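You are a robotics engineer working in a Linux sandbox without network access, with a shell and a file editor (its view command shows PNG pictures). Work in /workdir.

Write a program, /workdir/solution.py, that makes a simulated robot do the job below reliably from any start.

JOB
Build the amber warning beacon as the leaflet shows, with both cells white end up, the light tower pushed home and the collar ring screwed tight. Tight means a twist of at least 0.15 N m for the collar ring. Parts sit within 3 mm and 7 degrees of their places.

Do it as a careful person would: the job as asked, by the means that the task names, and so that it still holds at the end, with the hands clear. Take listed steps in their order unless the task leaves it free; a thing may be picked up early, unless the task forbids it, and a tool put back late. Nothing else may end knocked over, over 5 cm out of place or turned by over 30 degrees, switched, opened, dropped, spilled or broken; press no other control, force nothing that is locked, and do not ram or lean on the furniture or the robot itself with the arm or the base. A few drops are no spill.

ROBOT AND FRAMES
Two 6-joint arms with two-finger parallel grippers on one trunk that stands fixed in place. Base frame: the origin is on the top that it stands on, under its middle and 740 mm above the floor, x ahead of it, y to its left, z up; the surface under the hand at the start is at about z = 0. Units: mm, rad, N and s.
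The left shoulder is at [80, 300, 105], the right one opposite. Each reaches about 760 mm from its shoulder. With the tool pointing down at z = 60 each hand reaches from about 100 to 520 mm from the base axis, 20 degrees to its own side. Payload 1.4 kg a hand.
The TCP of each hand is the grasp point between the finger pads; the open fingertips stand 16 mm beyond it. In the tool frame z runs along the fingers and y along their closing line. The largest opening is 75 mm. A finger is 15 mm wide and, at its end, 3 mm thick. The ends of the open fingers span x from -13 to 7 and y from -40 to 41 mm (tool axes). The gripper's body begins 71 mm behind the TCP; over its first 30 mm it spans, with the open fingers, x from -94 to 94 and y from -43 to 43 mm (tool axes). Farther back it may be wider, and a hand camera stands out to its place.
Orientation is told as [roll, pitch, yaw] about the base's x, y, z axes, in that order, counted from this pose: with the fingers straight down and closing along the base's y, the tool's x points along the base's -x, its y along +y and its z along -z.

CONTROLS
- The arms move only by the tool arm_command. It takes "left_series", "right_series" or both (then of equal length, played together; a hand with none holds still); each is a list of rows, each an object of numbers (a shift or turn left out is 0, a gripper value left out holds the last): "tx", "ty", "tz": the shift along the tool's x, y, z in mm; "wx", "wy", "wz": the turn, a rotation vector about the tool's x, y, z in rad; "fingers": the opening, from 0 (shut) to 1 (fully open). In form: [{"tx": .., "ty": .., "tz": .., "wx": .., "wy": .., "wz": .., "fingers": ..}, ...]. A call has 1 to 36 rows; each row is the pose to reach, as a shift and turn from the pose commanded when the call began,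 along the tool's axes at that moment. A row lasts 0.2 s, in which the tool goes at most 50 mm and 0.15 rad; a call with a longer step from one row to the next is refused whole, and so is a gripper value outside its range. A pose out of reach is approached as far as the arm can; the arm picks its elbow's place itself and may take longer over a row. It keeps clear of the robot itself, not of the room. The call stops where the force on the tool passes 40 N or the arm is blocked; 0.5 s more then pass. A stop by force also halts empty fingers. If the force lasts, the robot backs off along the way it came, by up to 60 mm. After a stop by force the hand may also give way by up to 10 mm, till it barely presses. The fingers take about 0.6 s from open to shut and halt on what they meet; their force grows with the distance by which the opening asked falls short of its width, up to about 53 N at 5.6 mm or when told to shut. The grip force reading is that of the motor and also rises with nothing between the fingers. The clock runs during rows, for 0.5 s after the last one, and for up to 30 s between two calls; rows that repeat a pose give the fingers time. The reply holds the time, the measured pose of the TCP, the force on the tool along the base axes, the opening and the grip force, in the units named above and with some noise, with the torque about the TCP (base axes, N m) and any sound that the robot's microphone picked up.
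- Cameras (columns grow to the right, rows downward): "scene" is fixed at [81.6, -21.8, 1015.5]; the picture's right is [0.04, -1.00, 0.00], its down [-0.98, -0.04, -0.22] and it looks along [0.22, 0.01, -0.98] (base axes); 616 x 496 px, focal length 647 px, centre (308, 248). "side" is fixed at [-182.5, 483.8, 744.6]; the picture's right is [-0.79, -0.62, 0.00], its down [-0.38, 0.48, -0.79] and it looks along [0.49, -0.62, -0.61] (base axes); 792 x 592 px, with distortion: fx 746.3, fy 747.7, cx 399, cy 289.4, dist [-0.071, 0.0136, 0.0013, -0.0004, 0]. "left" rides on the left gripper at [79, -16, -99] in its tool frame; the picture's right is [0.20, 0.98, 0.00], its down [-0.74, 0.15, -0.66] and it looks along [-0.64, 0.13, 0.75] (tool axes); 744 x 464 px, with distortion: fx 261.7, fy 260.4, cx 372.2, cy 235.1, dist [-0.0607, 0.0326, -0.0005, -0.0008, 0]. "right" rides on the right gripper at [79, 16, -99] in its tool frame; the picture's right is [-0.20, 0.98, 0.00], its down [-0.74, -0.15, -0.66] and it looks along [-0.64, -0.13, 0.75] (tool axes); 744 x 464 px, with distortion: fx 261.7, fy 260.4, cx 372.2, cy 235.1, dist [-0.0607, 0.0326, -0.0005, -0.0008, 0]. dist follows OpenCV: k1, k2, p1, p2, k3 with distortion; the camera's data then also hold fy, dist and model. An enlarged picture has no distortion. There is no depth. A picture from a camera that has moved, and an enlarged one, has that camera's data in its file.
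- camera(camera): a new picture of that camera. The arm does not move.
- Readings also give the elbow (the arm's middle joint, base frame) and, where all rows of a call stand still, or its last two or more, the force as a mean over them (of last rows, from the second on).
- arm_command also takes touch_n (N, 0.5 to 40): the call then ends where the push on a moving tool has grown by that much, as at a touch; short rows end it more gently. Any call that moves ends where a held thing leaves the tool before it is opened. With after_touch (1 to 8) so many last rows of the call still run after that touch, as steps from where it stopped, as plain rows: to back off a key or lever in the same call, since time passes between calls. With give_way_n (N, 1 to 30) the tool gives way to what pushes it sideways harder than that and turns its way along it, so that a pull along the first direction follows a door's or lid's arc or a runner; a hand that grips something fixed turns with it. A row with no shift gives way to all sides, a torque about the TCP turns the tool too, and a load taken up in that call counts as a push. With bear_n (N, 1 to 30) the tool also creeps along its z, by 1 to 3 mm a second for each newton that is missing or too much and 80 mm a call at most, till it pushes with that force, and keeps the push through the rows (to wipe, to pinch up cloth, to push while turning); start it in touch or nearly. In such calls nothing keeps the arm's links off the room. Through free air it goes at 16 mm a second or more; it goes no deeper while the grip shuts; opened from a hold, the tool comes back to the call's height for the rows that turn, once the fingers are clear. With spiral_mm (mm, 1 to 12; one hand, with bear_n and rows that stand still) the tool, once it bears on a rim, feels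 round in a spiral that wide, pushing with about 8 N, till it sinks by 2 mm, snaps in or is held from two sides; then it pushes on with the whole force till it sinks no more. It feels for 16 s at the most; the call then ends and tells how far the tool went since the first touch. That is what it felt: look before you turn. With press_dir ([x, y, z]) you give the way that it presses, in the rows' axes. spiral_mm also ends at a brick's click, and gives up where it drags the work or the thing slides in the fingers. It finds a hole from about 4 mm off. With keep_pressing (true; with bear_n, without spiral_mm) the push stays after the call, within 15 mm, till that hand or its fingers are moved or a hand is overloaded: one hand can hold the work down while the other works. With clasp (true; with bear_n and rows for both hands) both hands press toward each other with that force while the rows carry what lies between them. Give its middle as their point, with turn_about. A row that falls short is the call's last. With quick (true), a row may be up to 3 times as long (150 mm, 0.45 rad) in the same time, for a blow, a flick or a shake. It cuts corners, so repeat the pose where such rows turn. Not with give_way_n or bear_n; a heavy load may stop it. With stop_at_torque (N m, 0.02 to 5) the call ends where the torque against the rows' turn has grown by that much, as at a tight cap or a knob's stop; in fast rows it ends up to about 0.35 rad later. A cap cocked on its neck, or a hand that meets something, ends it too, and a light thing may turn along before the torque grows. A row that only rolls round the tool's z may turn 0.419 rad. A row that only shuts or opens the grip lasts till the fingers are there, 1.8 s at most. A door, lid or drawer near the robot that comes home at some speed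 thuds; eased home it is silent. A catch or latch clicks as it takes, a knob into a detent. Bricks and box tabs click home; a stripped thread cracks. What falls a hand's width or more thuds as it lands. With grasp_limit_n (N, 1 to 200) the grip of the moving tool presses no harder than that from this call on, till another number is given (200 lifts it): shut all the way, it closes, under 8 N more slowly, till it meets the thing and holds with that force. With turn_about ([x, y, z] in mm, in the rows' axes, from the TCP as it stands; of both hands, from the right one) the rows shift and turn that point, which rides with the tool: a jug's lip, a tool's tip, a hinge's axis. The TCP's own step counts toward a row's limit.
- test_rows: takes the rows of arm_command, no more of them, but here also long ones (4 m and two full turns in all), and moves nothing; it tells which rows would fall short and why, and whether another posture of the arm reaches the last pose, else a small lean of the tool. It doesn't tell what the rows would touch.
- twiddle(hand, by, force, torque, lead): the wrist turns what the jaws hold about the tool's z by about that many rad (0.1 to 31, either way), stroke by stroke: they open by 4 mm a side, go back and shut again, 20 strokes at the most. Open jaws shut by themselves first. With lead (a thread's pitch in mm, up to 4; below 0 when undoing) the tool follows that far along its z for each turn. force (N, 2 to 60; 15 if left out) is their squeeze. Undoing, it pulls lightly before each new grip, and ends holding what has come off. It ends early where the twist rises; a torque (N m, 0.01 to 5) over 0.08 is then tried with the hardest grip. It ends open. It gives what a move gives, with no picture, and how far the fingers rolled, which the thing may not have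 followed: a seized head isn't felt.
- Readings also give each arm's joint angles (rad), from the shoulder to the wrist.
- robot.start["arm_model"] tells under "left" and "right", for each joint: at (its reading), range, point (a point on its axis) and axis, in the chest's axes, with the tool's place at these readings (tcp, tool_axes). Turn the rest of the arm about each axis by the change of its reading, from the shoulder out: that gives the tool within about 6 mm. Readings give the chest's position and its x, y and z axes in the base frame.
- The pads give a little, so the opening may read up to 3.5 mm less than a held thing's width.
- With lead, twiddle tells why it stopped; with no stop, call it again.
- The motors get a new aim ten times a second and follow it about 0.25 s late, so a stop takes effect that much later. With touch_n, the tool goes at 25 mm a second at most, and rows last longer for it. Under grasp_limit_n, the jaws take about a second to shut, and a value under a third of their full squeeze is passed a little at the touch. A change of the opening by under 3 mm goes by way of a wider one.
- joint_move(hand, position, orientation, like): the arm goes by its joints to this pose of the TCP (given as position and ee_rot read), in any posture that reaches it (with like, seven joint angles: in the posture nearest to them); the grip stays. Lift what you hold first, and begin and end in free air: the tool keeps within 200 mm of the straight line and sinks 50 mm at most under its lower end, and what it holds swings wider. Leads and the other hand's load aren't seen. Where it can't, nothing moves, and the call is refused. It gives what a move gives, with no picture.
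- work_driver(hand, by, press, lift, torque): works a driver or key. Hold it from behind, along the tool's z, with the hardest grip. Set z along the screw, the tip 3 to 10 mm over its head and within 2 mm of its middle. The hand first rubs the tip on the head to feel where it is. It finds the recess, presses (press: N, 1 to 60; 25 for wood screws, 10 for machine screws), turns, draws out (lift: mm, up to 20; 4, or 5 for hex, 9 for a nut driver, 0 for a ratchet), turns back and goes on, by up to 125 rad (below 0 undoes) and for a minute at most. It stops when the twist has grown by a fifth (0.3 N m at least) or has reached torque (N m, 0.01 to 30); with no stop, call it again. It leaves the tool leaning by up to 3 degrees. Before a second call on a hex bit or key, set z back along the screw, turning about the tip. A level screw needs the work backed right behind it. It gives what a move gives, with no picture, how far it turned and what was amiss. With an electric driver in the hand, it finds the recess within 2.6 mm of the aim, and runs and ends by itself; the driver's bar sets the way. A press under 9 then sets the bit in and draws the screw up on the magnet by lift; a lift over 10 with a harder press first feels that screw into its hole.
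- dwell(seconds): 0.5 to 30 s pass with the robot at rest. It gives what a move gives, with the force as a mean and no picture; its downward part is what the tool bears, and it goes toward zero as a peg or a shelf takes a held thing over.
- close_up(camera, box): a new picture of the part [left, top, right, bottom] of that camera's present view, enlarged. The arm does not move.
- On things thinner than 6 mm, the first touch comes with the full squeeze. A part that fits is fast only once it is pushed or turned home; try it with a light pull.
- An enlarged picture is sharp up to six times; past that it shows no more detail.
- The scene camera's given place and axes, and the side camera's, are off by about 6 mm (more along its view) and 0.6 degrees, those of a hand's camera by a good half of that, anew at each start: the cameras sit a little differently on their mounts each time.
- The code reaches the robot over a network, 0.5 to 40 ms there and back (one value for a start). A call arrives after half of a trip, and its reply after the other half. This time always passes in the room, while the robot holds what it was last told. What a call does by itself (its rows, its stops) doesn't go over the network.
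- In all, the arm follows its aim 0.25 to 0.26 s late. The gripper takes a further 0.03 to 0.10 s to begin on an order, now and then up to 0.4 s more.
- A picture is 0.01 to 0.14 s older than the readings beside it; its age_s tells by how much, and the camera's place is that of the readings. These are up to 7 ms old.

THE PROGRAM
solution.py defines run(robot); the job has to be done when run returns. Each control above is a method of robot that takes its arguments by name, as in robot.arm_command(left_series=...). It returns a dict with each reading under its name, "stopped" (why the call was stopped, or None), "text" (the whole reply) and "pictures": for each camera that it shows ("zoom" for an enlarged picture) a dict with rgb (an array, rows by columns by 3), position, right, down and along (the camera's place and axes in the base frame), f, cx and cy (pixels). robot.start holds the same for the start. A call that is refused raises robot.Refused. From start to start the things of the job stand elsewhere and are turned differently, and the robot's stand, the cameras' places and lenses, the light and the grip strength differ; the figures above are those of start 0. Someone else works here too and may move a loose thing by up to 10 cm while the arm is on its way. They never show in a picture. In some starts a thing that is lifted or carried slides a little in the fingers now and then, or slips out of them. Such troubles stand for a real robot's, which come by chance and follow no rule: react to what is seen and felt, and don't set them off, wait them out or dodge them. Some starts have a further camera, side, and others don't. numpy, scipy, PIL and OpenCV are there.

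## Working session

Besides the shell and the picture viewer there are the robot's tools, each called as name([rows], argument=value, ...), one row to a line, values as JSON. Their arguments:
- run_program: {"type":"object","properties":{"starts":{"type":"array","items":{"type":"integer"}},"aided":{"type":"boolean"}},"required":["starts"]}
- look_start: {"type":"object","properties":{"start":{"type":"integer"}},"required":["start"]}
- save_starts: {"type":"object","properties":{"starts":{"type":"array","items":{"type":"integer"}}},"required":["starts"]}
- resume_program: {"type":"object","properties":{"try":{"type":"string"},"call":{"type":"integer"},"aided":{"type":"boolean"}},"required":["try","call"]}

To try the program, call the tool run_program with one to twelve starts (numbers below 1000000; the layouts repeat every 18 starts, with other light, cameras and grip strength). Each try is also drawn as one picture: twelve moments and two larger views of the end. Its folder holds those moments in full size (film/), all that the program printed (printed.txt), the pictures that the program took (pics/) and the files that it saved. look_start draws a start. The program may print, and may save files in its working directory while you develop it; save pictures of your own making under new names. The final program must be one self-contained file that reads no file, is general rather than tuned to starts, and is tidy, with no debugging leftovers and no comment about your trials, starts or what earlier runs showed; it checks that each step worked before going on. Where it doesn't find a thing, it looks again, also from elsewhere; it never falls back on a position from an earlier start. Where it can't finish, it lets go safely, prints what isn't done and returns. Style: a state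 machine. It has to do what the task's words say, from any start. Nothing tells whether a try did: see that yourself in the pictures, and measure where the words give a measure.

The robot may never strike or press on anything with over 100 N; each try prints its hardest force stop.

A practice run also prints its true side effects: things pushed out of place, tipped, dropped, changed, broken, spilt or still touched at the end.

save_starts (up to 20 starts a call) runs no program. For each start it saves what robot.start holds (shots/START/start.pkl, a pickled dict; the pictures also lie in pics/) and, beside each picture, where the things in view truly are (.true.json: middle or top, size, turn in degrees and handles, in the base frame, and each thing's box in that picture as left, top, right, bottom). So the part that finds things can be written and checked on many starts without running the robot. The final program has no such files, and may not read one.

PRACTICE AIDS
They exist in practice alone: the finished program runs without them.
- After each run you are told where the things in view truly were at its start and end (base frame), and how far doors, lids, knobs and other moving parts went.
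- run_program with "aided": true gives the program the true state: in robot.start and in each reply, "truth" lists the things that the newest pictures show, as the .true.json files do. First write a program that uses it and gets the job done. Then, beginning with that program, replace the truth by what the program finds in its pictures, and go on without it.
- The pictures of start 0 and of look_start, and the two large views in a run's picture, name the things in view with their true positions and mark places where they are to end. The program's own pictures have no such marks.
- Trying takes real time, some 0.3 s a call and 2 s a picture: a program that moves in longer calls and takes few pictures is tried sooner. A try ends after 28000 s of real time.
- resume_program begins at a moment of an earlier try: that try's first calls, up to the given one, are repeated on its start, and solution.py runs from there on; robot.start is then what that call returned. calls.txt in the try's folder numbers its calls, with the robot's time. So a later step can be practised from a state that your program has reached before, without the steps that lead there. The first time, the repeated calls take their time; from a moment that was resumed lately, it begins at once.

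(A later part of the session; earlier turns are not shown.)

```bash
cd /workdir && cat src/00_head.py src/05_geom.py src/10_shapes.py src/12_parts.py
```

```text
"""Builds the amber warning beacon: cells, flasher board, light tower, seal ring, lens and collar ring.

Parts are found in the fixed cameras and then measured in enlarged hand-camera pictures by fitting their
outlines. The same pictures calibrate each arm, whose readings are some degrees off. A state machine takes the
leaflet's steps in order, looks at the result of each one, and repeats what did not work.
Units: mm, rad, N. Poses are 4 x 4 matrices in the base frame.
"""
import collections
import functools
import itertools

import cv2
import numpy as np
from scipy import ndimage

UP = np.array([0.0, 0.0, 1.0])
DEG = np.pi / 180


class Setback(Exception):
    """A step did not work out; the state machine looks again and decides what to repeat."""


class Missing(Setback):
    def __init__(self, part):
        super().__init__(f"the {part.kind} is not where it was expected")
        self.part = part


# ---------------------------------------------------------------- geometry

def rot(vector):
    return cv2.Rodrigues(np.asarray(vector, float))[0]


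def rotvec(matrix):
    return cv2.Rodrigues(np.ascontiguousarray(matrix[:3, :3]))[0].ravel()


def frame(position=(0, 0, 0), rotation=None):
    pose = np.eye(4)
    pose[:3, 3] = position
    if rotation is not None:
        pose[:3, :3] = rotation
    return pose


def upright(position, yaw=0.0):
    return frame(position, rot(UP * yaw))


def inverse(pose):
    return frame(-pose[:3, :3].T @ pose[:3, 3], pose[:3, :3].T)


def apply(pose, points):
    return np.asarray(points, float) @ pose[:3, :3].T + pose[:3, 3]


def shifted(pose, shift):
    return frame(pose[:3, 3] + shift, pose[:3, :3])


def nudged(pose, twist):
    """The pose shifted by twist[:3] and turned about its own origin by twist[3:], both in base axes."""
    return frame(pose[:3, 3] + twist[:3], rot(twist[3:]) @ pose[:3, :3])


def twist_to(start, end):
    return np.r_[end[:3, 3] - start[:3, 3], rotvec(end[:3, :3] @ start[:3, :3].T)]


def unit(vectors):
    vectors = np.asarray(vectors, float)
    return vectors / np.maximum(np.linalg.norm(vectors, axis=-1, keepdims=True), 1e-9)


def norm(vector):
    return float(np.linalg.norm(vector))


def wrapped(angle, period=2 * np.pi):
    return (angle + period / 2) % period - period / 2


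def yaw_of(pose):
    return float(np.arctan2(pose[1, 0] - pose[0, 1], pose[0, 0] + pose[1, 1]))


def tilt_of(pose):
    return float(np.arccos(np.clip(pose[2, 2], -1, 1)))


def first(items):
    return items[0]


def orthonormal(matrix):
    u, _, v = np.linalg.svd(matrix)
    return u @ v


# ---------------------------------------------------------------- shapes

# What tells the two sides of an edge apart: weights on the logarithms of red, green and blue.
CUES = {
    "dark": (-0.5, -0.5, -0.5),
    "faint": (-1.5, -1.5, -1.5),
    "light": (0.5, 0.5, 0.5),
    "white": (3.0, -2.0, 0.5),
    "yellow": (0.5, 0.5, -1.0),
    "blue": (-1.0, 0.0, 1.0),
    "red": (1.5, -1.5, 0.0),
    "amber": (1.5, -0.5, -1.0),
}
# From where an edge may count: ranges of the sine of the eye's elevation over it.
ALWAYS, ABOVE, BELOW, STEEP, ASLANT = (-1, 1), (0, 1), (-1, 0), (0.93, 1), (0, 0.93)
SIDES = {"in": (-1, 0), "out": (1, 0), "up": (0, 1), "down": (0, -1)}
CELL = 4.0
GRID = np.stack(np.meshgrid(np.arange(-60, 720, CELL), np.arange(-800, 700, CELL), [0.0], indexing="ij"), -1)[:, :, 0]


class Rim:
    """A level circle. Its cue colour lies to `side`; `arc` may keep only the half near to or far from the eye."""

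    def __init__(self, radius, z, cue, side="in", arc=None, at=(0, 0), seen=ALWAYS):
        self.radius, self.centre, self.cue, self.side, self.arc = radius, np.array([*at, z], float), cue, side, arc
        self.seen = seen
        self.count = int(np.clip(2 * np.pi * radius / 1.4, 16, 90))

    def sample(self, eye):
        angles = (np.arange(self.count) + 0.5) * 2 * np.pi / self.count
        radial = np.stack([np.cos(angles), np.sin(angles), 0 * angles], 1)
        points = self.centre + self.radius * radial
        facing = (unit((eye - points) * [1, 1, 0]) * radial).sum(1)
        keep = {None: np.ones(self.count, bool), "near": facing > 0.12, "far": facing < 0.0}[self.arc]
        keep &= self.seen[0] <= unit(eye - self.centre)[2] <= self.seen[1]
        outward, upward = SIDES[self.side]
        return points, np.cross(UP, radial), outward * radial + upward * UP, keep


class Flank:
    """The two outlines of an upright cylinder or cone, from (radius, z) `low` to `high`."""

    def __init__(self, low, high, cue, at=(0, 0)):
        self.low, self.high, self.cue, self.at = low, high, cue, np.array([*at, 0], float)
        self.count = int(np.clip(abs(high[1] - low[1]) / 1.4, 2, 24))

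    def sample(self, eye):
        (r0, z0), (r1, z1) = self.low, self.high
        slope = (r1 - r0) / (z1 - z0)
        away = eye - self.at
        cosine = (r0 + slope * (away[2] - z0)) / max(np.hypot(*away[:2]), 1e-6)
        angles = np.arctan2(away[1], away[0]) + np.repeat([-1, 1], self.count) * np.arccos(np.clip(cosine, -1, 1))
        radial = np.stack([np.cos(angles), np.sin(angles), 0 * angles], 1)
        heights = np.tile((np.arange(self.count) + 0.5) / self.count, 2)[:, None] * (z1 - z0)
        points = self.at + (r0 + slope * heights) * radial + (z0 + heights) * UP
        return points, unit(UP + slope * radial), -radial, np.full(len(points), abs(cosine) < 0.95)


class Line:
    """A straight edge with its cue colour toward `side`; it counts only where the eye sees the face `shown`
    and does not see the face `hidden` (both are outward normals)."""

    def __init__(self, start, end, cue, side, shown=None, hidden=None):
        self.start, self.end, self.side = np.array(start, float), np.array(end, float), np.array(side, float)
        self.cue, self.shown, self.hidden = cue, shown, hidden
        self.count = int(np.clip(norm(self.end - self.start) / 1.4, 2, 24))

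    def sample(self, eye):
        along = self.end - self.start
        points = self.start + (np.arange(self.count)[:, None] + 0.5) / self.count * along
        sight = unit(eye - self.start - along / 2)
        keep = ((self.shown is None or sight @ self.shown > 0.15)
                and (self.hidden is None or sight @ self.hidden < 0.02))
        ones = np.ones((self.count, 1))
        return points, ones * unit(along), ones * self.side, np.full(self.count, keep)


def outline(corners, cue, shown):
    """The edges of a flat polygon filled with the cue colour."""
    corners = np.array(corners, float)
    return [Line(a, b, cue, corners.mean(0) - (a + b) / 2, shown=np.array(shown, float))
            for a, b in zip(corners, np.roll(corners, -1, 0))]


def box_outline(low, high, cue):
    """The edges of a box, each counted where it parts a face that is seen from one that is not."""
    bounds, axes, edges = np.array([low, high], float), np.eye(3), []
    for face, other in itertools.permutations(range(3), 2):
        along = 3 - face - other
        for i, j in itertools.product((0, 1), repeat=2):
            ends = np.zeros((2, 3))
            ends[:, face], ends[:, other], ends[:, along] = bounds[i, face], bounds[j, other], bounds[:, along]
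            shown, hidden = (2 * i - 1) * axes[face], (2 * j - 1) * axes[other]
            edges.append(Line(*ends, cue, -hidden, shown, hidden))
    return edges


class Tube:
    """An upright solid of revolution with straight walls."""

    def __init__(self, radius, z0, z1, bore=0.0, at=(0, 0)):
        self.radius, self.z0, self.z1, self.bore, self.at = radius, z0, z1, bore, at

    def distance(self, points):
        r = np.hypot(points[..., 0] - self.at[0], points[..., 1] - self.at[1])
        sideways = np.maximum(r - self.radius, self.bore - r) if self.bore else r - self.radius
        return np.maximum(sideways, np.maximum(self.z0 - points[..., 2], points[..., 2] - self.z1))


class Box:
    def __init__(self, low, high):
        self.low, self.high = np.array(low, float), np.array(high, float)

    def distance(self, points):
        return np.maximum(self.low - points, points - self.high).max(-1)


class Relief:
    """What stands on the marked cells of the table's grid: up to `height`, leaning away from the free cells."""

    def __init__(self, marked, height, lean=0.0):
        self.gaps = CELL * (ndimage.distance_transform_edt(~marked) - ndimage.distance_transform_edt(marked))
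        self.height, self.lean = height, lean

    def distance(self, points):
        gaps, z = self.gaps[cells_at(points)], points[..., 2]
        return np.maximum(gaps * np.cos(self.lean) + z * np.sin(self.lean), z - self.height)


def cells_at(points):
    index = np.rint((points[..., :2] - GRID[0, 0, :2]) / CELL).astype(int)
    return tuple(np.moveaxis(np.clip(index, 0, np.array(GRID.shape[:2]) - 1), -1, 0))


class Moved:
    """An edge or a solid of one thing, at the pose that this has on another."""

    def __init__(self, item, pose):
        self.item, self.pose, self.cue = item, pose, getattr(item, "cue", None)

    def distance(self, points):
        return self.item.distance(apply(inverse(self.pose), points))

    def sample(self, eye):
        points, tangents, sides, keep = self.item.sample(apply(inverse(self.pose), eye))
        return apply(self.pose, points), tangents @ self.pose[:3, :3].T, sides @ self.pose[:3, :3].T, keep


class Shape:
    """The edges by which a thing is recognised, the solids that it fills, and the turn about its z after which
    it looks the same again (0 for a round thing)."""

    def __init__(self, edges, solids, period=0.0):
        self.edges, self.solids, self.period = edges, solids, period
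        if edges:
            samples = [edge.sample(np.array([300.0, 0, 300]))[0] for edge in edges]
            self.cues = np.concatenate([[list(CUES).index(edge.cue)] * len(points) for edge, points in zip(edges, samples)])
            self.cloud = np.vstack(samples)[::3]

    def distance(self, points):
        return np.min([solid.distance(points) for solid in self.solids], 0)

    def sample(self, eye):
        return [np.concatenate(column) for column in zip(*(edge.sample(eye) for edge in self.edges))]


# ---------------------------------------------------------------- the parts, each in its own frame (z up, 0 at its foot)

WELL_X, WELL_FLOOR, NECK_TOP = 9.2, 38.5, 53.3
POST_Y, POST_SHOULDER, POST_TIP = 14.4, 65.5, 74.0
SEAL_HEIGHT, SEAL_WALL, HOLDER_TOP = 3.5, 22.7, 16.0
SOCKET_TOP, TOWER_HALF, TOWER_HEIGHT, BLADE_LENGTH = 11.6, 6.3, 23.6, 8.1
BLADE_POINTS = np.array([(x, 0, z) for x in (-3.35, 3.35) for z in np.linspace(-1.5, -6, 8)])
SEAT_HEIGHTS = {"cell": WELL_FLOOR, "board": 66.0, "tower": 66.0 + SOCKET_TOP, "seal": 46.0, "lens": 50.0, "collar": 41.5}


def base_shape():
    edges = [Rim(29.75, 0, "dark", "up", "near"), Rim(29.75, 7.65, "dark", "in", "far"),
             Flank((29.75, 0), (29.75, 7.65), "dark"), Rim(27.2, 7.65, "yellow", "up", "near"),
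             Flank((27.3, 15), (27.3, 32), "yellow"), Rim(24.65, 33, "yellow", "out", "near"),
             Flank((24.9, 38), (24.9, 43), "dark"), Rim(24.8, 44, "dark", "in", "far"),
             Rim(20.05, NECK_TOP, "dark", "in", "far"), Rim(20.05, NECK_TOP, "faint", "down", "near")]
    solids = [Tube(29.75, 0, 7.65), Tube(27.2, 0, 32.7), Tube(24.65, 0, 44), Tube(20.05, 0, NECK_TOP - 0.8)]
    for k in (-1, 1):
        well, post = (k * WELL_X, 0), (0, k * POST_Y)
        edges += [Rim(8.5, NECK_TOP, "faint", "in", "near", well, seen=ASLANT),
                  Rim(8.15, NECK_TOP - 0.8, "faint", "in", "far", well, seen=ASLANT),
                  Rim(8.1, NECK_TOP, "light", "in", "near", well, seen=STEEP),
                  Flank((2.65, NECK_TOP), (2.65, POST_SHOULDER), "faint", post),
                  Flank((1.66, POST_SHOULDER), (1.66, 70.8), "dark", post),
                  Flank((1.66, 70.8), (0.4, POST_TIP), "dark", post)]
        solids += [Tube(2.65, 0, POST_SHOULDER, at=post), Tube(1.66, 0, 71, at=post), Tube(0.9, 0, POST_TIP, at=post)]
    return Shape(edges, solids, np.pi)


def cell_shape():
    return Shape([Rim(7.5, 0, "blue", "up", "near", seen=ABOVE), Flank((7.5, 0), (7.5, 18.1), "blue"),
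                  Rim(7.75, 18.1, "blue", "down", "near"), Flank((7.75, 18.1), (7.75, 25.5), "white"),
                  Rim(7.55, 25.5, "white", "in", "far"), Rim(4.32, 25.5, "dark"), Rim(3.03, 26.6, "dark", "out"),
                  Rim(7.5, 0, "blue", "in", "far"), Rim(7.65, 25.3, "white", "down", "near", seen=BELOW)],
                 [Tube(7.5, 0, 25.5), Tube(2.9, 0, 26.6)])


def board_shape():
    socket = (-8.48, -6.0, 1.3), (8.48, 6.0, SOCKET_TOP)
    edges = [Rim(18.55, 1.3, "white", "in", "far"), Rim(18.55, -0.2, "white", "up", "near")] + box_outline(*socket, "dark")
    for y in (-POST_Y, POST_Y):
        edges += [Rim(3.25, 1.3, "yellow", at=(0, y)), Rim(2.3, 1.3, "yellow", "out", at=(0, y))]
    return Shape(edges, [Tube(18.55, -0.3, 1.4), Box(*socket)], np.pi)


def tower_shape():
    """The foot of the tower is that of its white body; the blades reach below it."""
    body = (-TOWER_HALF, -TOWER_HALF, 0), (TOWER_HALF, TOWER_HALF, TOWER_HEIGHT)
    edges = box_outline(*body, "white")
    for quarter, z in itertools.product(range(4), (4.4, 11.8, 19.2)):
        turn = rot(UP * quarter * np.pi / 2)
        lamp = [(TOWER_HALF + 0.35, 2.57 * a, z + 2.57 * b) for a, b in ((-1, -1), (1, -1), (1, 1), (-1, 1))]
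        edges += outline(lamp @ turn.T, "yellow", turn[:, 0])
    for x in (-3.35, 3.35):
        edges += [Line((x + k * 1.52, 0, 0), (x + k * 1.52, 0, 2 - BLADE_LENGTH), "yellow", (-k, 0, 0)) for k in (-1, 1)]
        edges += [Line((x - 0.4, 0, -BLADE_LENGTH), (x + 0.4, 0, -BLADE_LENGTH), "yellow", UP)]
    return Shape(edges, [Box(*body)], np.pi)


def seal_shape():
    return Shape([Rim(24.65, 0, "red", "up", "near"), Rim(24.5, SEAL_HEIGHT, "red", "in", "far"),
                  Rim(20.6, SEAL_HEIGHT, "red", "out", "near"), Rim(20.9, SEAL_HEIGHT, "light", "out", "far")],
                 [Tube(24.65, 0, SEAL_HEIGHT, 20.6)])


def lens_shape():
    return Shape([Rim(24.6, 0, "amber", "up", "near"), Flank((22.2, 14), (21.25, 52), "amber"),
                  Rim(19.6, 58.7, "amber", "in", "far")],
                 [Tube(24.8, 0, 2.5), Tube(21.2, 0, 55), Tube(19.3, 0, 58.2), Tube(12, 0, 62)])


def collar_shape():
    return Shape([Rim(29.45, 0, "dark", "up", "near"), Flank((29.25, 2), (29.25, 17.5), "dark"),
                  Rim(28.25, 19.5, "dark", "in", "far"), Rim(23.05, 19.5, "dark", "out", "near"),
                  Rim(25.8, 0, "dark", "up", "far")],
                 [Tube(29.2, 0, 17, 26.0), Tube(28.2, 17, 19.5, 23.05)])


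def holder_shape():
    """The pink slab on whose boss the seal ring comes; the boss is at its origin."""
    slab = (-34, -36, 3), (110, 36, HOLDER_TOP)
    pockets = [Rim(8.1, HOLDER_TOP, "dark", at=(55.9, y)) for y in (-18, 18)]
    return Shape(box_outline(*slab, "red") + pockets, [Box((-36, -38, 0), (112, 38, 3)), Box(*slab), Tube(19.5, 0, 29.5)], 2 * np.pi)


def on_side(radius, roll=0.0):
    return frame(UP * radius, rot([np.pi / 2, 0, 0]) @ rot(UP * roll))


SHAPES = {"base": base_shape(), "cell": cell_shape(), "board": board_shape(), "tower": tower_shape(),
          "seal": seal_shape(), "lens": lens_shape(), "collar": collar_shape(), "holder": holder_shape()}
# The ways in which each thing may rest on the table.
POSTURES = {kind: [frame()] for kind in SHAPES}
POSTURES["cell"].append(on_side(7.5))
POSTURES["seal"] = [frame(UP * z) for z in (25, 0, HOLDER_TOP)]
POSTURES["tower"] = [on_side(6.65), on_side(6.65, np.pi / 2)]
```

```bash
cd /workdir && cat src/20_vision.py src/40_world.py
```

```text
# ---------------------------------------------------------------- pictures and fitting

RAY_STEPS = np.r_[np.arange(0.6, 6, 0.6), np.arange(6, 36, 1.2), np.arange(36, 108, 3.0), np.arange(108, 220, 6.0)]
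TURN_STEP = 12 * DEG
CUE_WEIGHTS = np.array(list(CUES.values()), np.float32)


def camera_pose(picture):
    axes = np.array([picture["right"], picture["down"], picture["along"]], float).T
    return frame(picture["position"], orthonormal(axes))


class View:
    """A picture with the pose of its camera and the things, as (shape, pose), that may hide others in it."""

    def __init__(self, picture, pose=None, screens=()):
        self.rgb = picture["rgb"].astype(np.float32)
        self.logs = np.log(cv2.GaussianBlur(self.rgb, (0, 0), 1.0) + 12)
        self.size = np.array(self.rgb.shape[1::-1])
        self.pose = camera_pose(picture) if pose is None else pose
        self.focal = np.array([picture["f"], picture.get("fy", picture["f"])], float)
        self.centre = np.array([picture["cx"], picture["cy"]], float) - 0.5
        self.dist = np.array(picture.get("dist", np.zeros(5)), float)
        self.screens = list(screens)

    @property
    def eye(self):
        return self.pose[:3, 3]

    def project(self, points):
        local = apply(inverse(self.pose), points)
        flat = np.clip(local[..., :2] / np.maximum(local[..., 2:], 1e-3), -3, 3)
        square = (flat ** 2).sum(-1, keepdims=True)
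        return flat * (1 + self.dist[0] * square + self.dist[1] * square ** 2) * self.focal + self.centre

    def on_plane(self, pixels, z):
        seen = flat = (np.asarray(pixels, float) - self.centre) / self.focal
        for _ in range(6):
            square = (flat ** 2).sum(-1, keepdims=True)
            flat = seen / (1 + self.dist[0] * square + self.dist[1] * square ** 2)
        rays = np.concatenate([flat, np.ones_like(flat[..., :1])], -1) @ self.pose[:3, :3].T
        return self.eye + rays * (z - self.eye[2]) / np.minimum(rays[..., 2:], -1e-3)

    def scale(self, point):
        """Pixels per mm at a point."""
        return self.focal[0] / max(apply(inverse(self.pose), point)[2], 1.0)

    def holds(self, pixels, margin=3):
        return ((pixels > margin) & (pixels < self.size - 1 - margin)).all(-1)

    def hidden(self, points, screens):
        rays = points[:, None] + RAY_STEPS[:, None] * unit(self.eye - points)[:, None]
        covered = np.zeros(len(points), bool)
        for shape, pose in screens:
            covered |= (shape.distance(apply(inverse(pose), rays)) < -0.12).any(1)
        return covered

    def read(self, image, pixels):
        pixels = pixels.astype(np.float32)
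        return cv2.remap(image, pixels[..., 0], pixels[..., 1], cv2.INTER_LINEAR, borderMode=cv2.BORDER_REPLICATE)


class Trace:
    """The points of a shape's edges that a view shows, with their places and normals in the picture."""

    def __init__(self, view, shape, pose, chosen=None):
        points, tangents, sides, keep = shape.sample(apply(inverse(pose), view.eye))
        points = apply(pose, points)
        if chosen is None:
            chosen = np.flatnonzero(keep)
            chosen = chosen[~view.hidden(points[chosen], [(shape, pose)] + view.screens)]
        self.chosen, self.points, self.cues = chosen, points[chosen], shape.cues[chosen]
        self.pixels = view.project(self.points)
        ahead = unit(view.project(self.points + 0.1 * tangents[chosen] @ pose[:3, :3].T) - self.pixels)
        inward = view.project(self.points + 0.1 * unit(sides[chosen]) @ pose[:3, :3].T) - self.pixels
        normals = ahead[:, ::-1] * [1, -1]
        self.normals = normals * np.sign((normals * inward).sum(1))[:, None]


def find_edges(view, trace, reach):
    """For each traced point: how far along its normal the picture's edge lies, and how strong that edge is."""
    half = int(np.ceil(reach)) + 4
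    offsets = np.arange(-half, half + 1)
    along = trace.normals[:, ::-1] * [1, -1]
    pixels = trace.pixels[:, None] + offsets[:, None] * trace.normals[:, None]
    colours = np.mean([view.read(view.rgb, pixels + k * along[:, None]) for k in (-2, -1, 0, 1, 2)], 0)
    signal = (np.log(colours + 12) * CUE_WEIGHTS[trace.cues][:, None]).sum(-1)
    rise = 3 * ndimage.gaussian_filter1d(signal, 1.2, axis=1, order=1, mode="nearest")
    peaks = (rise >= np.roll(rise, 1, 1)) & (rise >= np.roll(rise, -1, 1)) & (np.abs(offsets) <= half - 4)
    merit = np.where(peaks, np.tanh(rise / 0.4), -1) * np.exp(-(offsets / reach) ** 2)
    best, rows = merit.argmax(1).clip(4, 2 * half - 4), np.arange(len(merit))
    window = colours[rows[:, None], best[:, None] + np.arange(-4, 5)]
    step = window[:, 6] - window[:, 2]
    slopes = np.maximum((np.diff(window, axis=1) * step[:, None]).sum(-1), 0) ** 2
    slopes *= [0.2, 0.8, 1, 1, 1, 1, 0.8, 0.2]
    fine = (slopes * np.arange(-3.5, 4)).sum(1) / np.maximum(slopes.sum(1), 1e-6)
    strength = np.where(merit[rows, best] > 0, rise[rows, best], 0) * view.holds(trace.pixels)
    return offsets[best] + fine, strength


class Fit:
    """A fitted pose, the share of edge points that were met, and the pose's information matrix."""

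    def __init__(self, pose, quality=0.0, count=0, information=None):
        self.pose, self.quality, self.count = pose, quality, count
        self.information = np.zeros((6, 6)) if information is None else information


def fit(view, shape, pose, spread, reach=2.0):
    """Draws a shape's edges onto those of the picture. `spread` tells how well the pose is known: six
    deviations (shift and turn, base axes) or their covariance; `reach` is the first search range in mm."""
    spread = np.asarray(spread, float)
    prior = np.diag(1 / spread ** 2) if spread.ndim == 1 else np.linalg.inv(spread)
    if not shape.period:
        prior[3:, 3:] += 1e6 * np.outer(pose[:3, 2], pose[:3, 2])
    scale, start, chosen = view.scale(pose[:3, 3]), pose, None
    ranges = np.geomspace(max(reach * scale, 2.5), max(0.3 * scale, 2.0), 7)
    for turn, span in enumerate(ranges):
        trace = Trace(view, shape, pose, None if turn in (0, 3) else chosen)
        chosen = trace.chosen
        if len(chosen) < 8:
            return Fit(start)
        gaps, strength = find_edges(view, trace, span)
        arms = trace.points - pose[:3, 3]
        moves = [np.broadcast_to(axis, arms.shape) for axis in np.eye(3)] + [np.cross(axis, arms) for axis in np.eye(3)]
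        jacobian = np.stack([((view.project(trace.points + 1e-3 * move) - trace.pixels) * trace.normals).sum(1) / 1e-3
                             for move in moves], 1)
        trust = np.clip((strength - 0.05) / 0.25, 0, 1)
        twist, drift = np.zeros(6), twist_to(start, pose)
        for width in np.geomspace(span, max(span / 4, 0.9), 5):
            weights = trust / (1 + ((gaps - jacobian @ twist) / width) ** 2) ** 2 / (2 * width) ** 2
            information = (jacobian.T * weights) @ jacobian
            twist = np.linalg.solve(information + prior, (jacobian.T * weights) @ gaps - prior @ drift)
        pose = nudged(pose, twist)
    met = (np.abs(gaps - jacobian @ twist) < max(0.22 * scale, 1.2)) & (strength > 0.12)
    shown = view.holds(trace.pixels)
    return Fit(pose, met.sum() / max(shown.sum(), 0.5 * len(shown), 24), int(met.sum()), information)


def search(view, shape, pose, radius, grain=1.5):
    """Slides a shape over the picture, by up to `radius` mm on the level; gives the best few (score, pose)."""
    trace = Trace(view, shape, pose)
    if len(trace.chosen) < 8:
        return [(-1.0, pose)]
    centre = trace.points.mean(0)
    scale = view.scale(centre)
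    gap = max(grain * scale * 0.8, 1.0)
    steps = np.arange(-np.ceil(radius / grain), np.ceil(radius / grain) + 1) * grain
    shifts = np.array([(x, y, 0) for x in steps for y in steps if np.hypot(x, y) <= radius + 1e-6])
    slides = view.project(centre + shifts) - view.project(centre)
    some = slice(None, None, max(1, len(trace.chosen) // 110))
    pixels, normals = trace.pixels[some] + slides[:, None], gap * trace.normals[some]
    contrast = view.read(view.logs, pixels + normals) - view.read(view.logs, pixels - normals)
    scores = (np.tanh((contrast * CUE_WEIGHTS[trace.cues[some]]).sum(-1) / 0.5) * view.holds(pixels)).mean(1)
    peaks = []
    while len(peaks) < 3 and scores.max() > -1:
        best = shifts[scores.argmax()]
        peaks.append((float(scores.max()), shifted(pose, best)))
        scores[np.linalg.norm(shifts - best, axis=1) < 2.1 * grain] = -1
    return peaks


def find(view, shape, pose, doubt):
    """Searches for a shape as far from `pose` as the covariance `doubt` allows, and fits it."""
    radius = 3 * np.sqrt(max(doubt[0, 0], doubt[1, 1]))
    period = 2 * np.pi if tilt_of(pose) > 1 else shape.period
    counts = np.minimum([2, 2, 3] * np.sqrt(np.diag(doubt)[3:]), [0.5, 0.5, period / 2]) // TURN_STEP
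    rolls, pitches, yaws = (np.arange(-count, count + 1) * TURN_STEP for count in counts)
    turns = {*itertools.product(rolls, pitches, [0.0]), *itertools.product([0.0], [0.0], yaws)}
    deeper = 0.08 * (pose[:3, 3] - view.eye)
    depths = 2 * np.sqrt(doubt[2, 2]) // norm(deeper)
    guesses = [nudged(pose, np.r_[k * deeper, turn]) for turn in sorted(turns) for k in np.arange(-depths, depths + 1)]
    found = [peak for guess in guesses for peak in search(view, shape, guess, radius, np.clip(radius / 10, 0.8, 2.5))]
    guesses = [guess for _, guess in sorted(found, key=first, reverse=True)[:1 + int(min(radius / 4, 4))]] + [pose]
    guesses = [fit(view, shape, guess, doubt, np.clip(radius / 5, 1.5, 3)).pose for guess in guesses]
    return max((fit(view, shape, guess, doubt, 1.0) for guess in guesses), key=lambda result: result.quality)


# ---------------------------------------------------------------- the table and what stands on it

ROUGH = np.array([12.0, 12.0, 0.3, 0.004, 0.004, 1.5])
NUDGED = np.array([1.5, 1.5, 0.3, 0.004, 0.004, 0.04])
TRAVEL_HEIGHTS, AMPLE_ROOM, SCANT_ROOM = (50, 85, 110, 135, 170), 20.0, 9.0
FOOT_PLATE = Box((-48, -102, 0), (28, 102, 8))


class Obstacle:
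    """Something to keep away from; `margin` allows for how roughly its place is known."""

    def __init__(self, solids, pose=np.eye(4), margin=0.0):
        self.shape, self.pose, self.margin, self.parent = Shape([], solids), pose, margin, None


class Part:
    """A thing of the job. It rests somewhere (`mark`), or it rides at `local` on a hand or on the base."""

    def __init__(self, kind):
        self.kind, self.shape = kind, SHAPES[kind]
        self.seat, self.fitted = None, False
        self.rest(frame(-1000 * UP), ROUGH)
        self.lost = True

    def rest(self, pose, spread):
        self.mark, self.parent, self.local, self.margin, self.lost = Landmark(pose, spread), None, None, spread[0], False

    def ride(self, parent, pose):
        self.mark, self.parent, self.local, self.margin = None, parent, inverse(parent.pose) @ pose, 0.0

    @property
    def rough(self):
        """Whether it has not been seen from close by since it was found."""
        return self.margin >= ROUGH[0]

    @property
    def middle(self):
        return middle_of(self.shape, self.pose)

    @property
    def pose(self):
        return self.mark.pose if self.parent is None else self.parent.pose @ self.local

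    @property
    def points(self):
        return apply(self.pose, self.shape.cloud)

    @property
    def lying(self):
        return tilt_of(self.pose) > 1

    @property
    def on_boss(self):
        """Whether it is the seal ring as it comes, round the boss of its holder."""
        return self.kind == "seal" and self.parent is None and self.pose[2, 3] > HOLDER_TOP + 4


class World:
    """Knows what is where, and finds clear ways for the arms."""

    def __init__(self, arms):
        self.arms, self.obstacles, self.shunned = arms, [], []
        self.parts = [Part(kind) for kind in ("base", "cell", "cell", "board", "tower", "seal", "lens", "collar", "holder")]
        self.base, self.holder = self.parts[0], self.parts[-1]
        arms[0].idle = arms[0].lookout(0, 170)
        self.parked = {arm: arm.outline(arm.idle) for arm in arms}
        self.fixtures = [Obstacle([Tube(52, 0, 45), Tube(42, 0, 110), Tube(25, 0, 600)])]
        self.fixtures += [Obstacle([PEDESTAL, FOOT_PLATE], frame(arm.foot * [1, 1, 0])) for arm in arms]

    def part(self, kind):
        return next(part for part in self.parts if part.kind == kind)

    def figure(self, part):
        """The shape by which a part is recognised, with all that has been fitted to it."""
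        riders = [other for other in self.parts if other.parent is part and other.fitted]
        edges = [Moved(edge, rider.local) for rider in riders for edge in rider.shape.edges]
        solids = [Moved(solid, rider.local) for rider in riders for solid in rider.shape.solids]
        return Shape(part.shape.edges + edges, part.shape.solids + solids, part.shape.period * (1 + (len(riders) == 1)))

    def around(self, part, place):
        """The other parts that are close to the vertical through a place."""
        return [other for other in self.parts
                if other is not part and np.linalg.norm((other.points - place)[:, :2], axis=1).min() < 85]

    def top(self, part):
        """The height of a part with all that rides on it."""
        return max(other.points[:, 2].max() for other in self.parts if carried_by(other, [part]))

    def hand(self, arm, q, opening, load=None):
        """The hand at these joint angles as spheres, with what it carries: a (shape, pose in the tool frame)."""
        rows = hand_spheres(round(opening), arm.side)
        if load:
            cloud = apply(load[1], load[0].cloud)
            rows = np.vstack([rows, np.c_[cloud, np.zeros(len(cloud))]])
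        return np.c_[apply(arm.pose_at(q), rows[:, :3]), rows[:, 3]]

    def room(self, arm, q, opening, load=None, skip=()):
        """The least gap between the arm at these joint angles and anything but the table and the parts in `skip`.
        One arm works at a time; the other waits in its idle posture."""
        hand, links = self.hand(arm, q, opening, load), arm.link_spheres(q)
        body = np.vstack([hand, links])
        gaps = [arm.own_gap(q, opening) - 12, arm.own_gap(q + arm.errors[:6], opening) - 6, lowest(links) - 15]
        skip = [*skip, arm]
        for thing in self.fixtures + self.obstacles + self.parts:
            if not carried_by(thing, skip):
                spheres = hand if thing in self.fixtures[1:] else body
                gaps.append(gap_to(spheres, thing.shape, thing.pose) - thing.margin)
        for other in self.arms:
            if other is not arm:
                gaps.append(sphere_gap(body[body[:, 3] > 0], self.parked[other]) - 25)
        return min(gaps)

    def raised(self, arm, q, opening, load, height):
        """The posture with the hand lifted until all of it is `height` above the table."""
        low, high = np.minimum(arm.limits[:, 0] + 0.06, q), np.maximum(arm.limits[:, 1] - 0.06, q)
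        for _ in range(30):
            if lowest(self.hand(arm, q, opening, load)) >= height:
                break
            higher = arm.solve(shifted(arm.chain(q)[0], 9 * UP))
            q = np.clip(q - [0, 0.025, 0, 0, 0, 0] if higher is None else higher, low, high)
        return q

    def ways(self, arm, goal, opening, load):
        """Lists of postures that lead to `goal`, each with the room that it should leave: over the top of the parts
        at first, then by ever wider detours."""
        start, chance = arm.joints, np.random.default_rng(0)
        if norm(arm.pose_at(goal)[:3, 3] - arm.pose[:3, 3]) < 60:
            yield [goal], AMPLE_ROOM
        heights = TRAVEL_HEIGHTS if load else TRAVEL_HEIGHTS[1:] + TRAVEL_HEIGHTS[:1]
        ends = [[self.raised(arm, q, opening, load, height) for q in (start, goal)] for height in heights]
        for room, (height, (a, b)) in itertools.product((AMPLE_ROOM, SCANT_ROOM), zip(heights, ends)):
            count = int(np.abs(b - a).max() / 0.35) + 2
            yield [self.raised(arm, q, opening, load, height) for q in np.linspace(a, b, count)] + [goal], room
        ends.append([start, goal])
        for spread in np.linspace(0.1, 1.0, 400):
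            a, b, height = chance.choice(ends)[0], chance.choice(ends)[1], chance.choice(TRAVEL_HEIGHTS[:2])
            detour = chance.normal(0, spread * np.array([0.3, 0.4, 0.5, 0.6, 0.5, 0.5]))
            vias = [np.clip(a + share * (b - a) + detour, *(arm.limits + [0.1, -0.1]).T)
                    for share in np.sort(chance.random(chance.integers(1, 3)))]
            if all(arm.solve(arm.chain(q)[0]) is not None and abs(q[4]) < 1.2 for q in vias):
                yield [a] + [self.raised(arm, q, opening, load, height) for q in vias] + [b, goal], SCANT_ROOM

    def route(self, arm, goal, opening):
        """Postures that lead to `goal` with room to spare."""
        start, load = arm.joints, arm.held and (arm.held.shape, arm.held.local)
        opening = max(opening, arm.opening)
        needed = [self.room(arm, q, opening, load) - 2 for q in (start, goal)]
        floor = min(AMPLE_ROOM, *(lowest(self.hand(arm, q, opening, load)) - 2 for q in (start, goal)))

        def clear(q, room):
            gap = min(room, *(least + 2 * room * np.abs(q - end).max() for least, end in zip(needed, (start, goal))))
            return lowest(self.hand(arm, q, opening, load)) > floor and self.room(arm, q, opening, load) > gap

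        for waypoints, room in self.ways(arm, goal, opening, load):
            legs = zip([start] + waypoints, waypoints)
            steps = np.vstack([np.linspace(a, b, int(np.abs(b - a).max() / 0.04) + 2)[1:] for a, b in legs])
            if all(clear(q, room) for offset in (4, 0, 2, 6, 1, 3, 5, 7) for q in steps[offset::8]):
                return waypoints
        self.shunned += [(arm, goal)] * 3
        raise Setback(f"no clear way for the {arm.side} arm")

    def travel(self, arm, goal, fingers=None):
        """Takes an arm to a pose, or to joint angles."""
        q = goal if goal.ndim == 1 else arm.joints_for(goal)
        if q is None:
            raise Setback(f"a pose is out of the {arm.side} arm's reach")
        for other in self.arms:
            if other is not arm and np.abs(other.joints - other.idle).max() > 0.1:
                self.travel(other, other.idle)
        waypoints = self.route(arm, q, fingers or 0)
        kept = [b for a, b in zip([arm.joints] + waypoints, waypoints) if np.abs(b - a).max() > 1e-6]
        arm.sweep(kept or [q], fingers)

    def park(self):
        """Lets each arm wait as far to its own side as there is room for."""
        for arm, side in zip(self.arms[::-1], (1, -1)):
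            postures = [arm.lookout(side * swing, 170) for swing in (30, 22, 15, 8)]
            idle = next((q for q in postures if self.room(arm, q, FULL_OPENING) > 15), arm.idle)
            if arm.side == "left":
                self.travel(arm, idle)
            arm.idle, self.parked[arm] = idle, arm.outline(idle)


def middle_of(shape, pose):
    """The point on the table under the middle of a thing."""
    return apply(pose, UP * (shape.cloud[:, 2].min() + shape.cloud[:, 2].max()) / 2) * [1, 1, 0]


def carried_by(thing, others):
    """Whether a thing is one of the others, or rides on one of them."""
    return thing in others or (getattr(thing, "parent", None) is not None and carried_by(thing.parent, others))


def gap_to(spheres, shape, pose):
    return float((shape.distance(apply(inverse(pose), spheres[:, :3])) - spheres[:, 3]).min())


def sphere_gap(some, others):
    return float((np.linalg.norm(some[:, None, :3] - others[:, :3], axis=-1) - some[:, None, 3] - others[:, 3]).min())


def lowest(spheres):
    return float((spheres[:, 2] - spheres[:, 3]).min())
```

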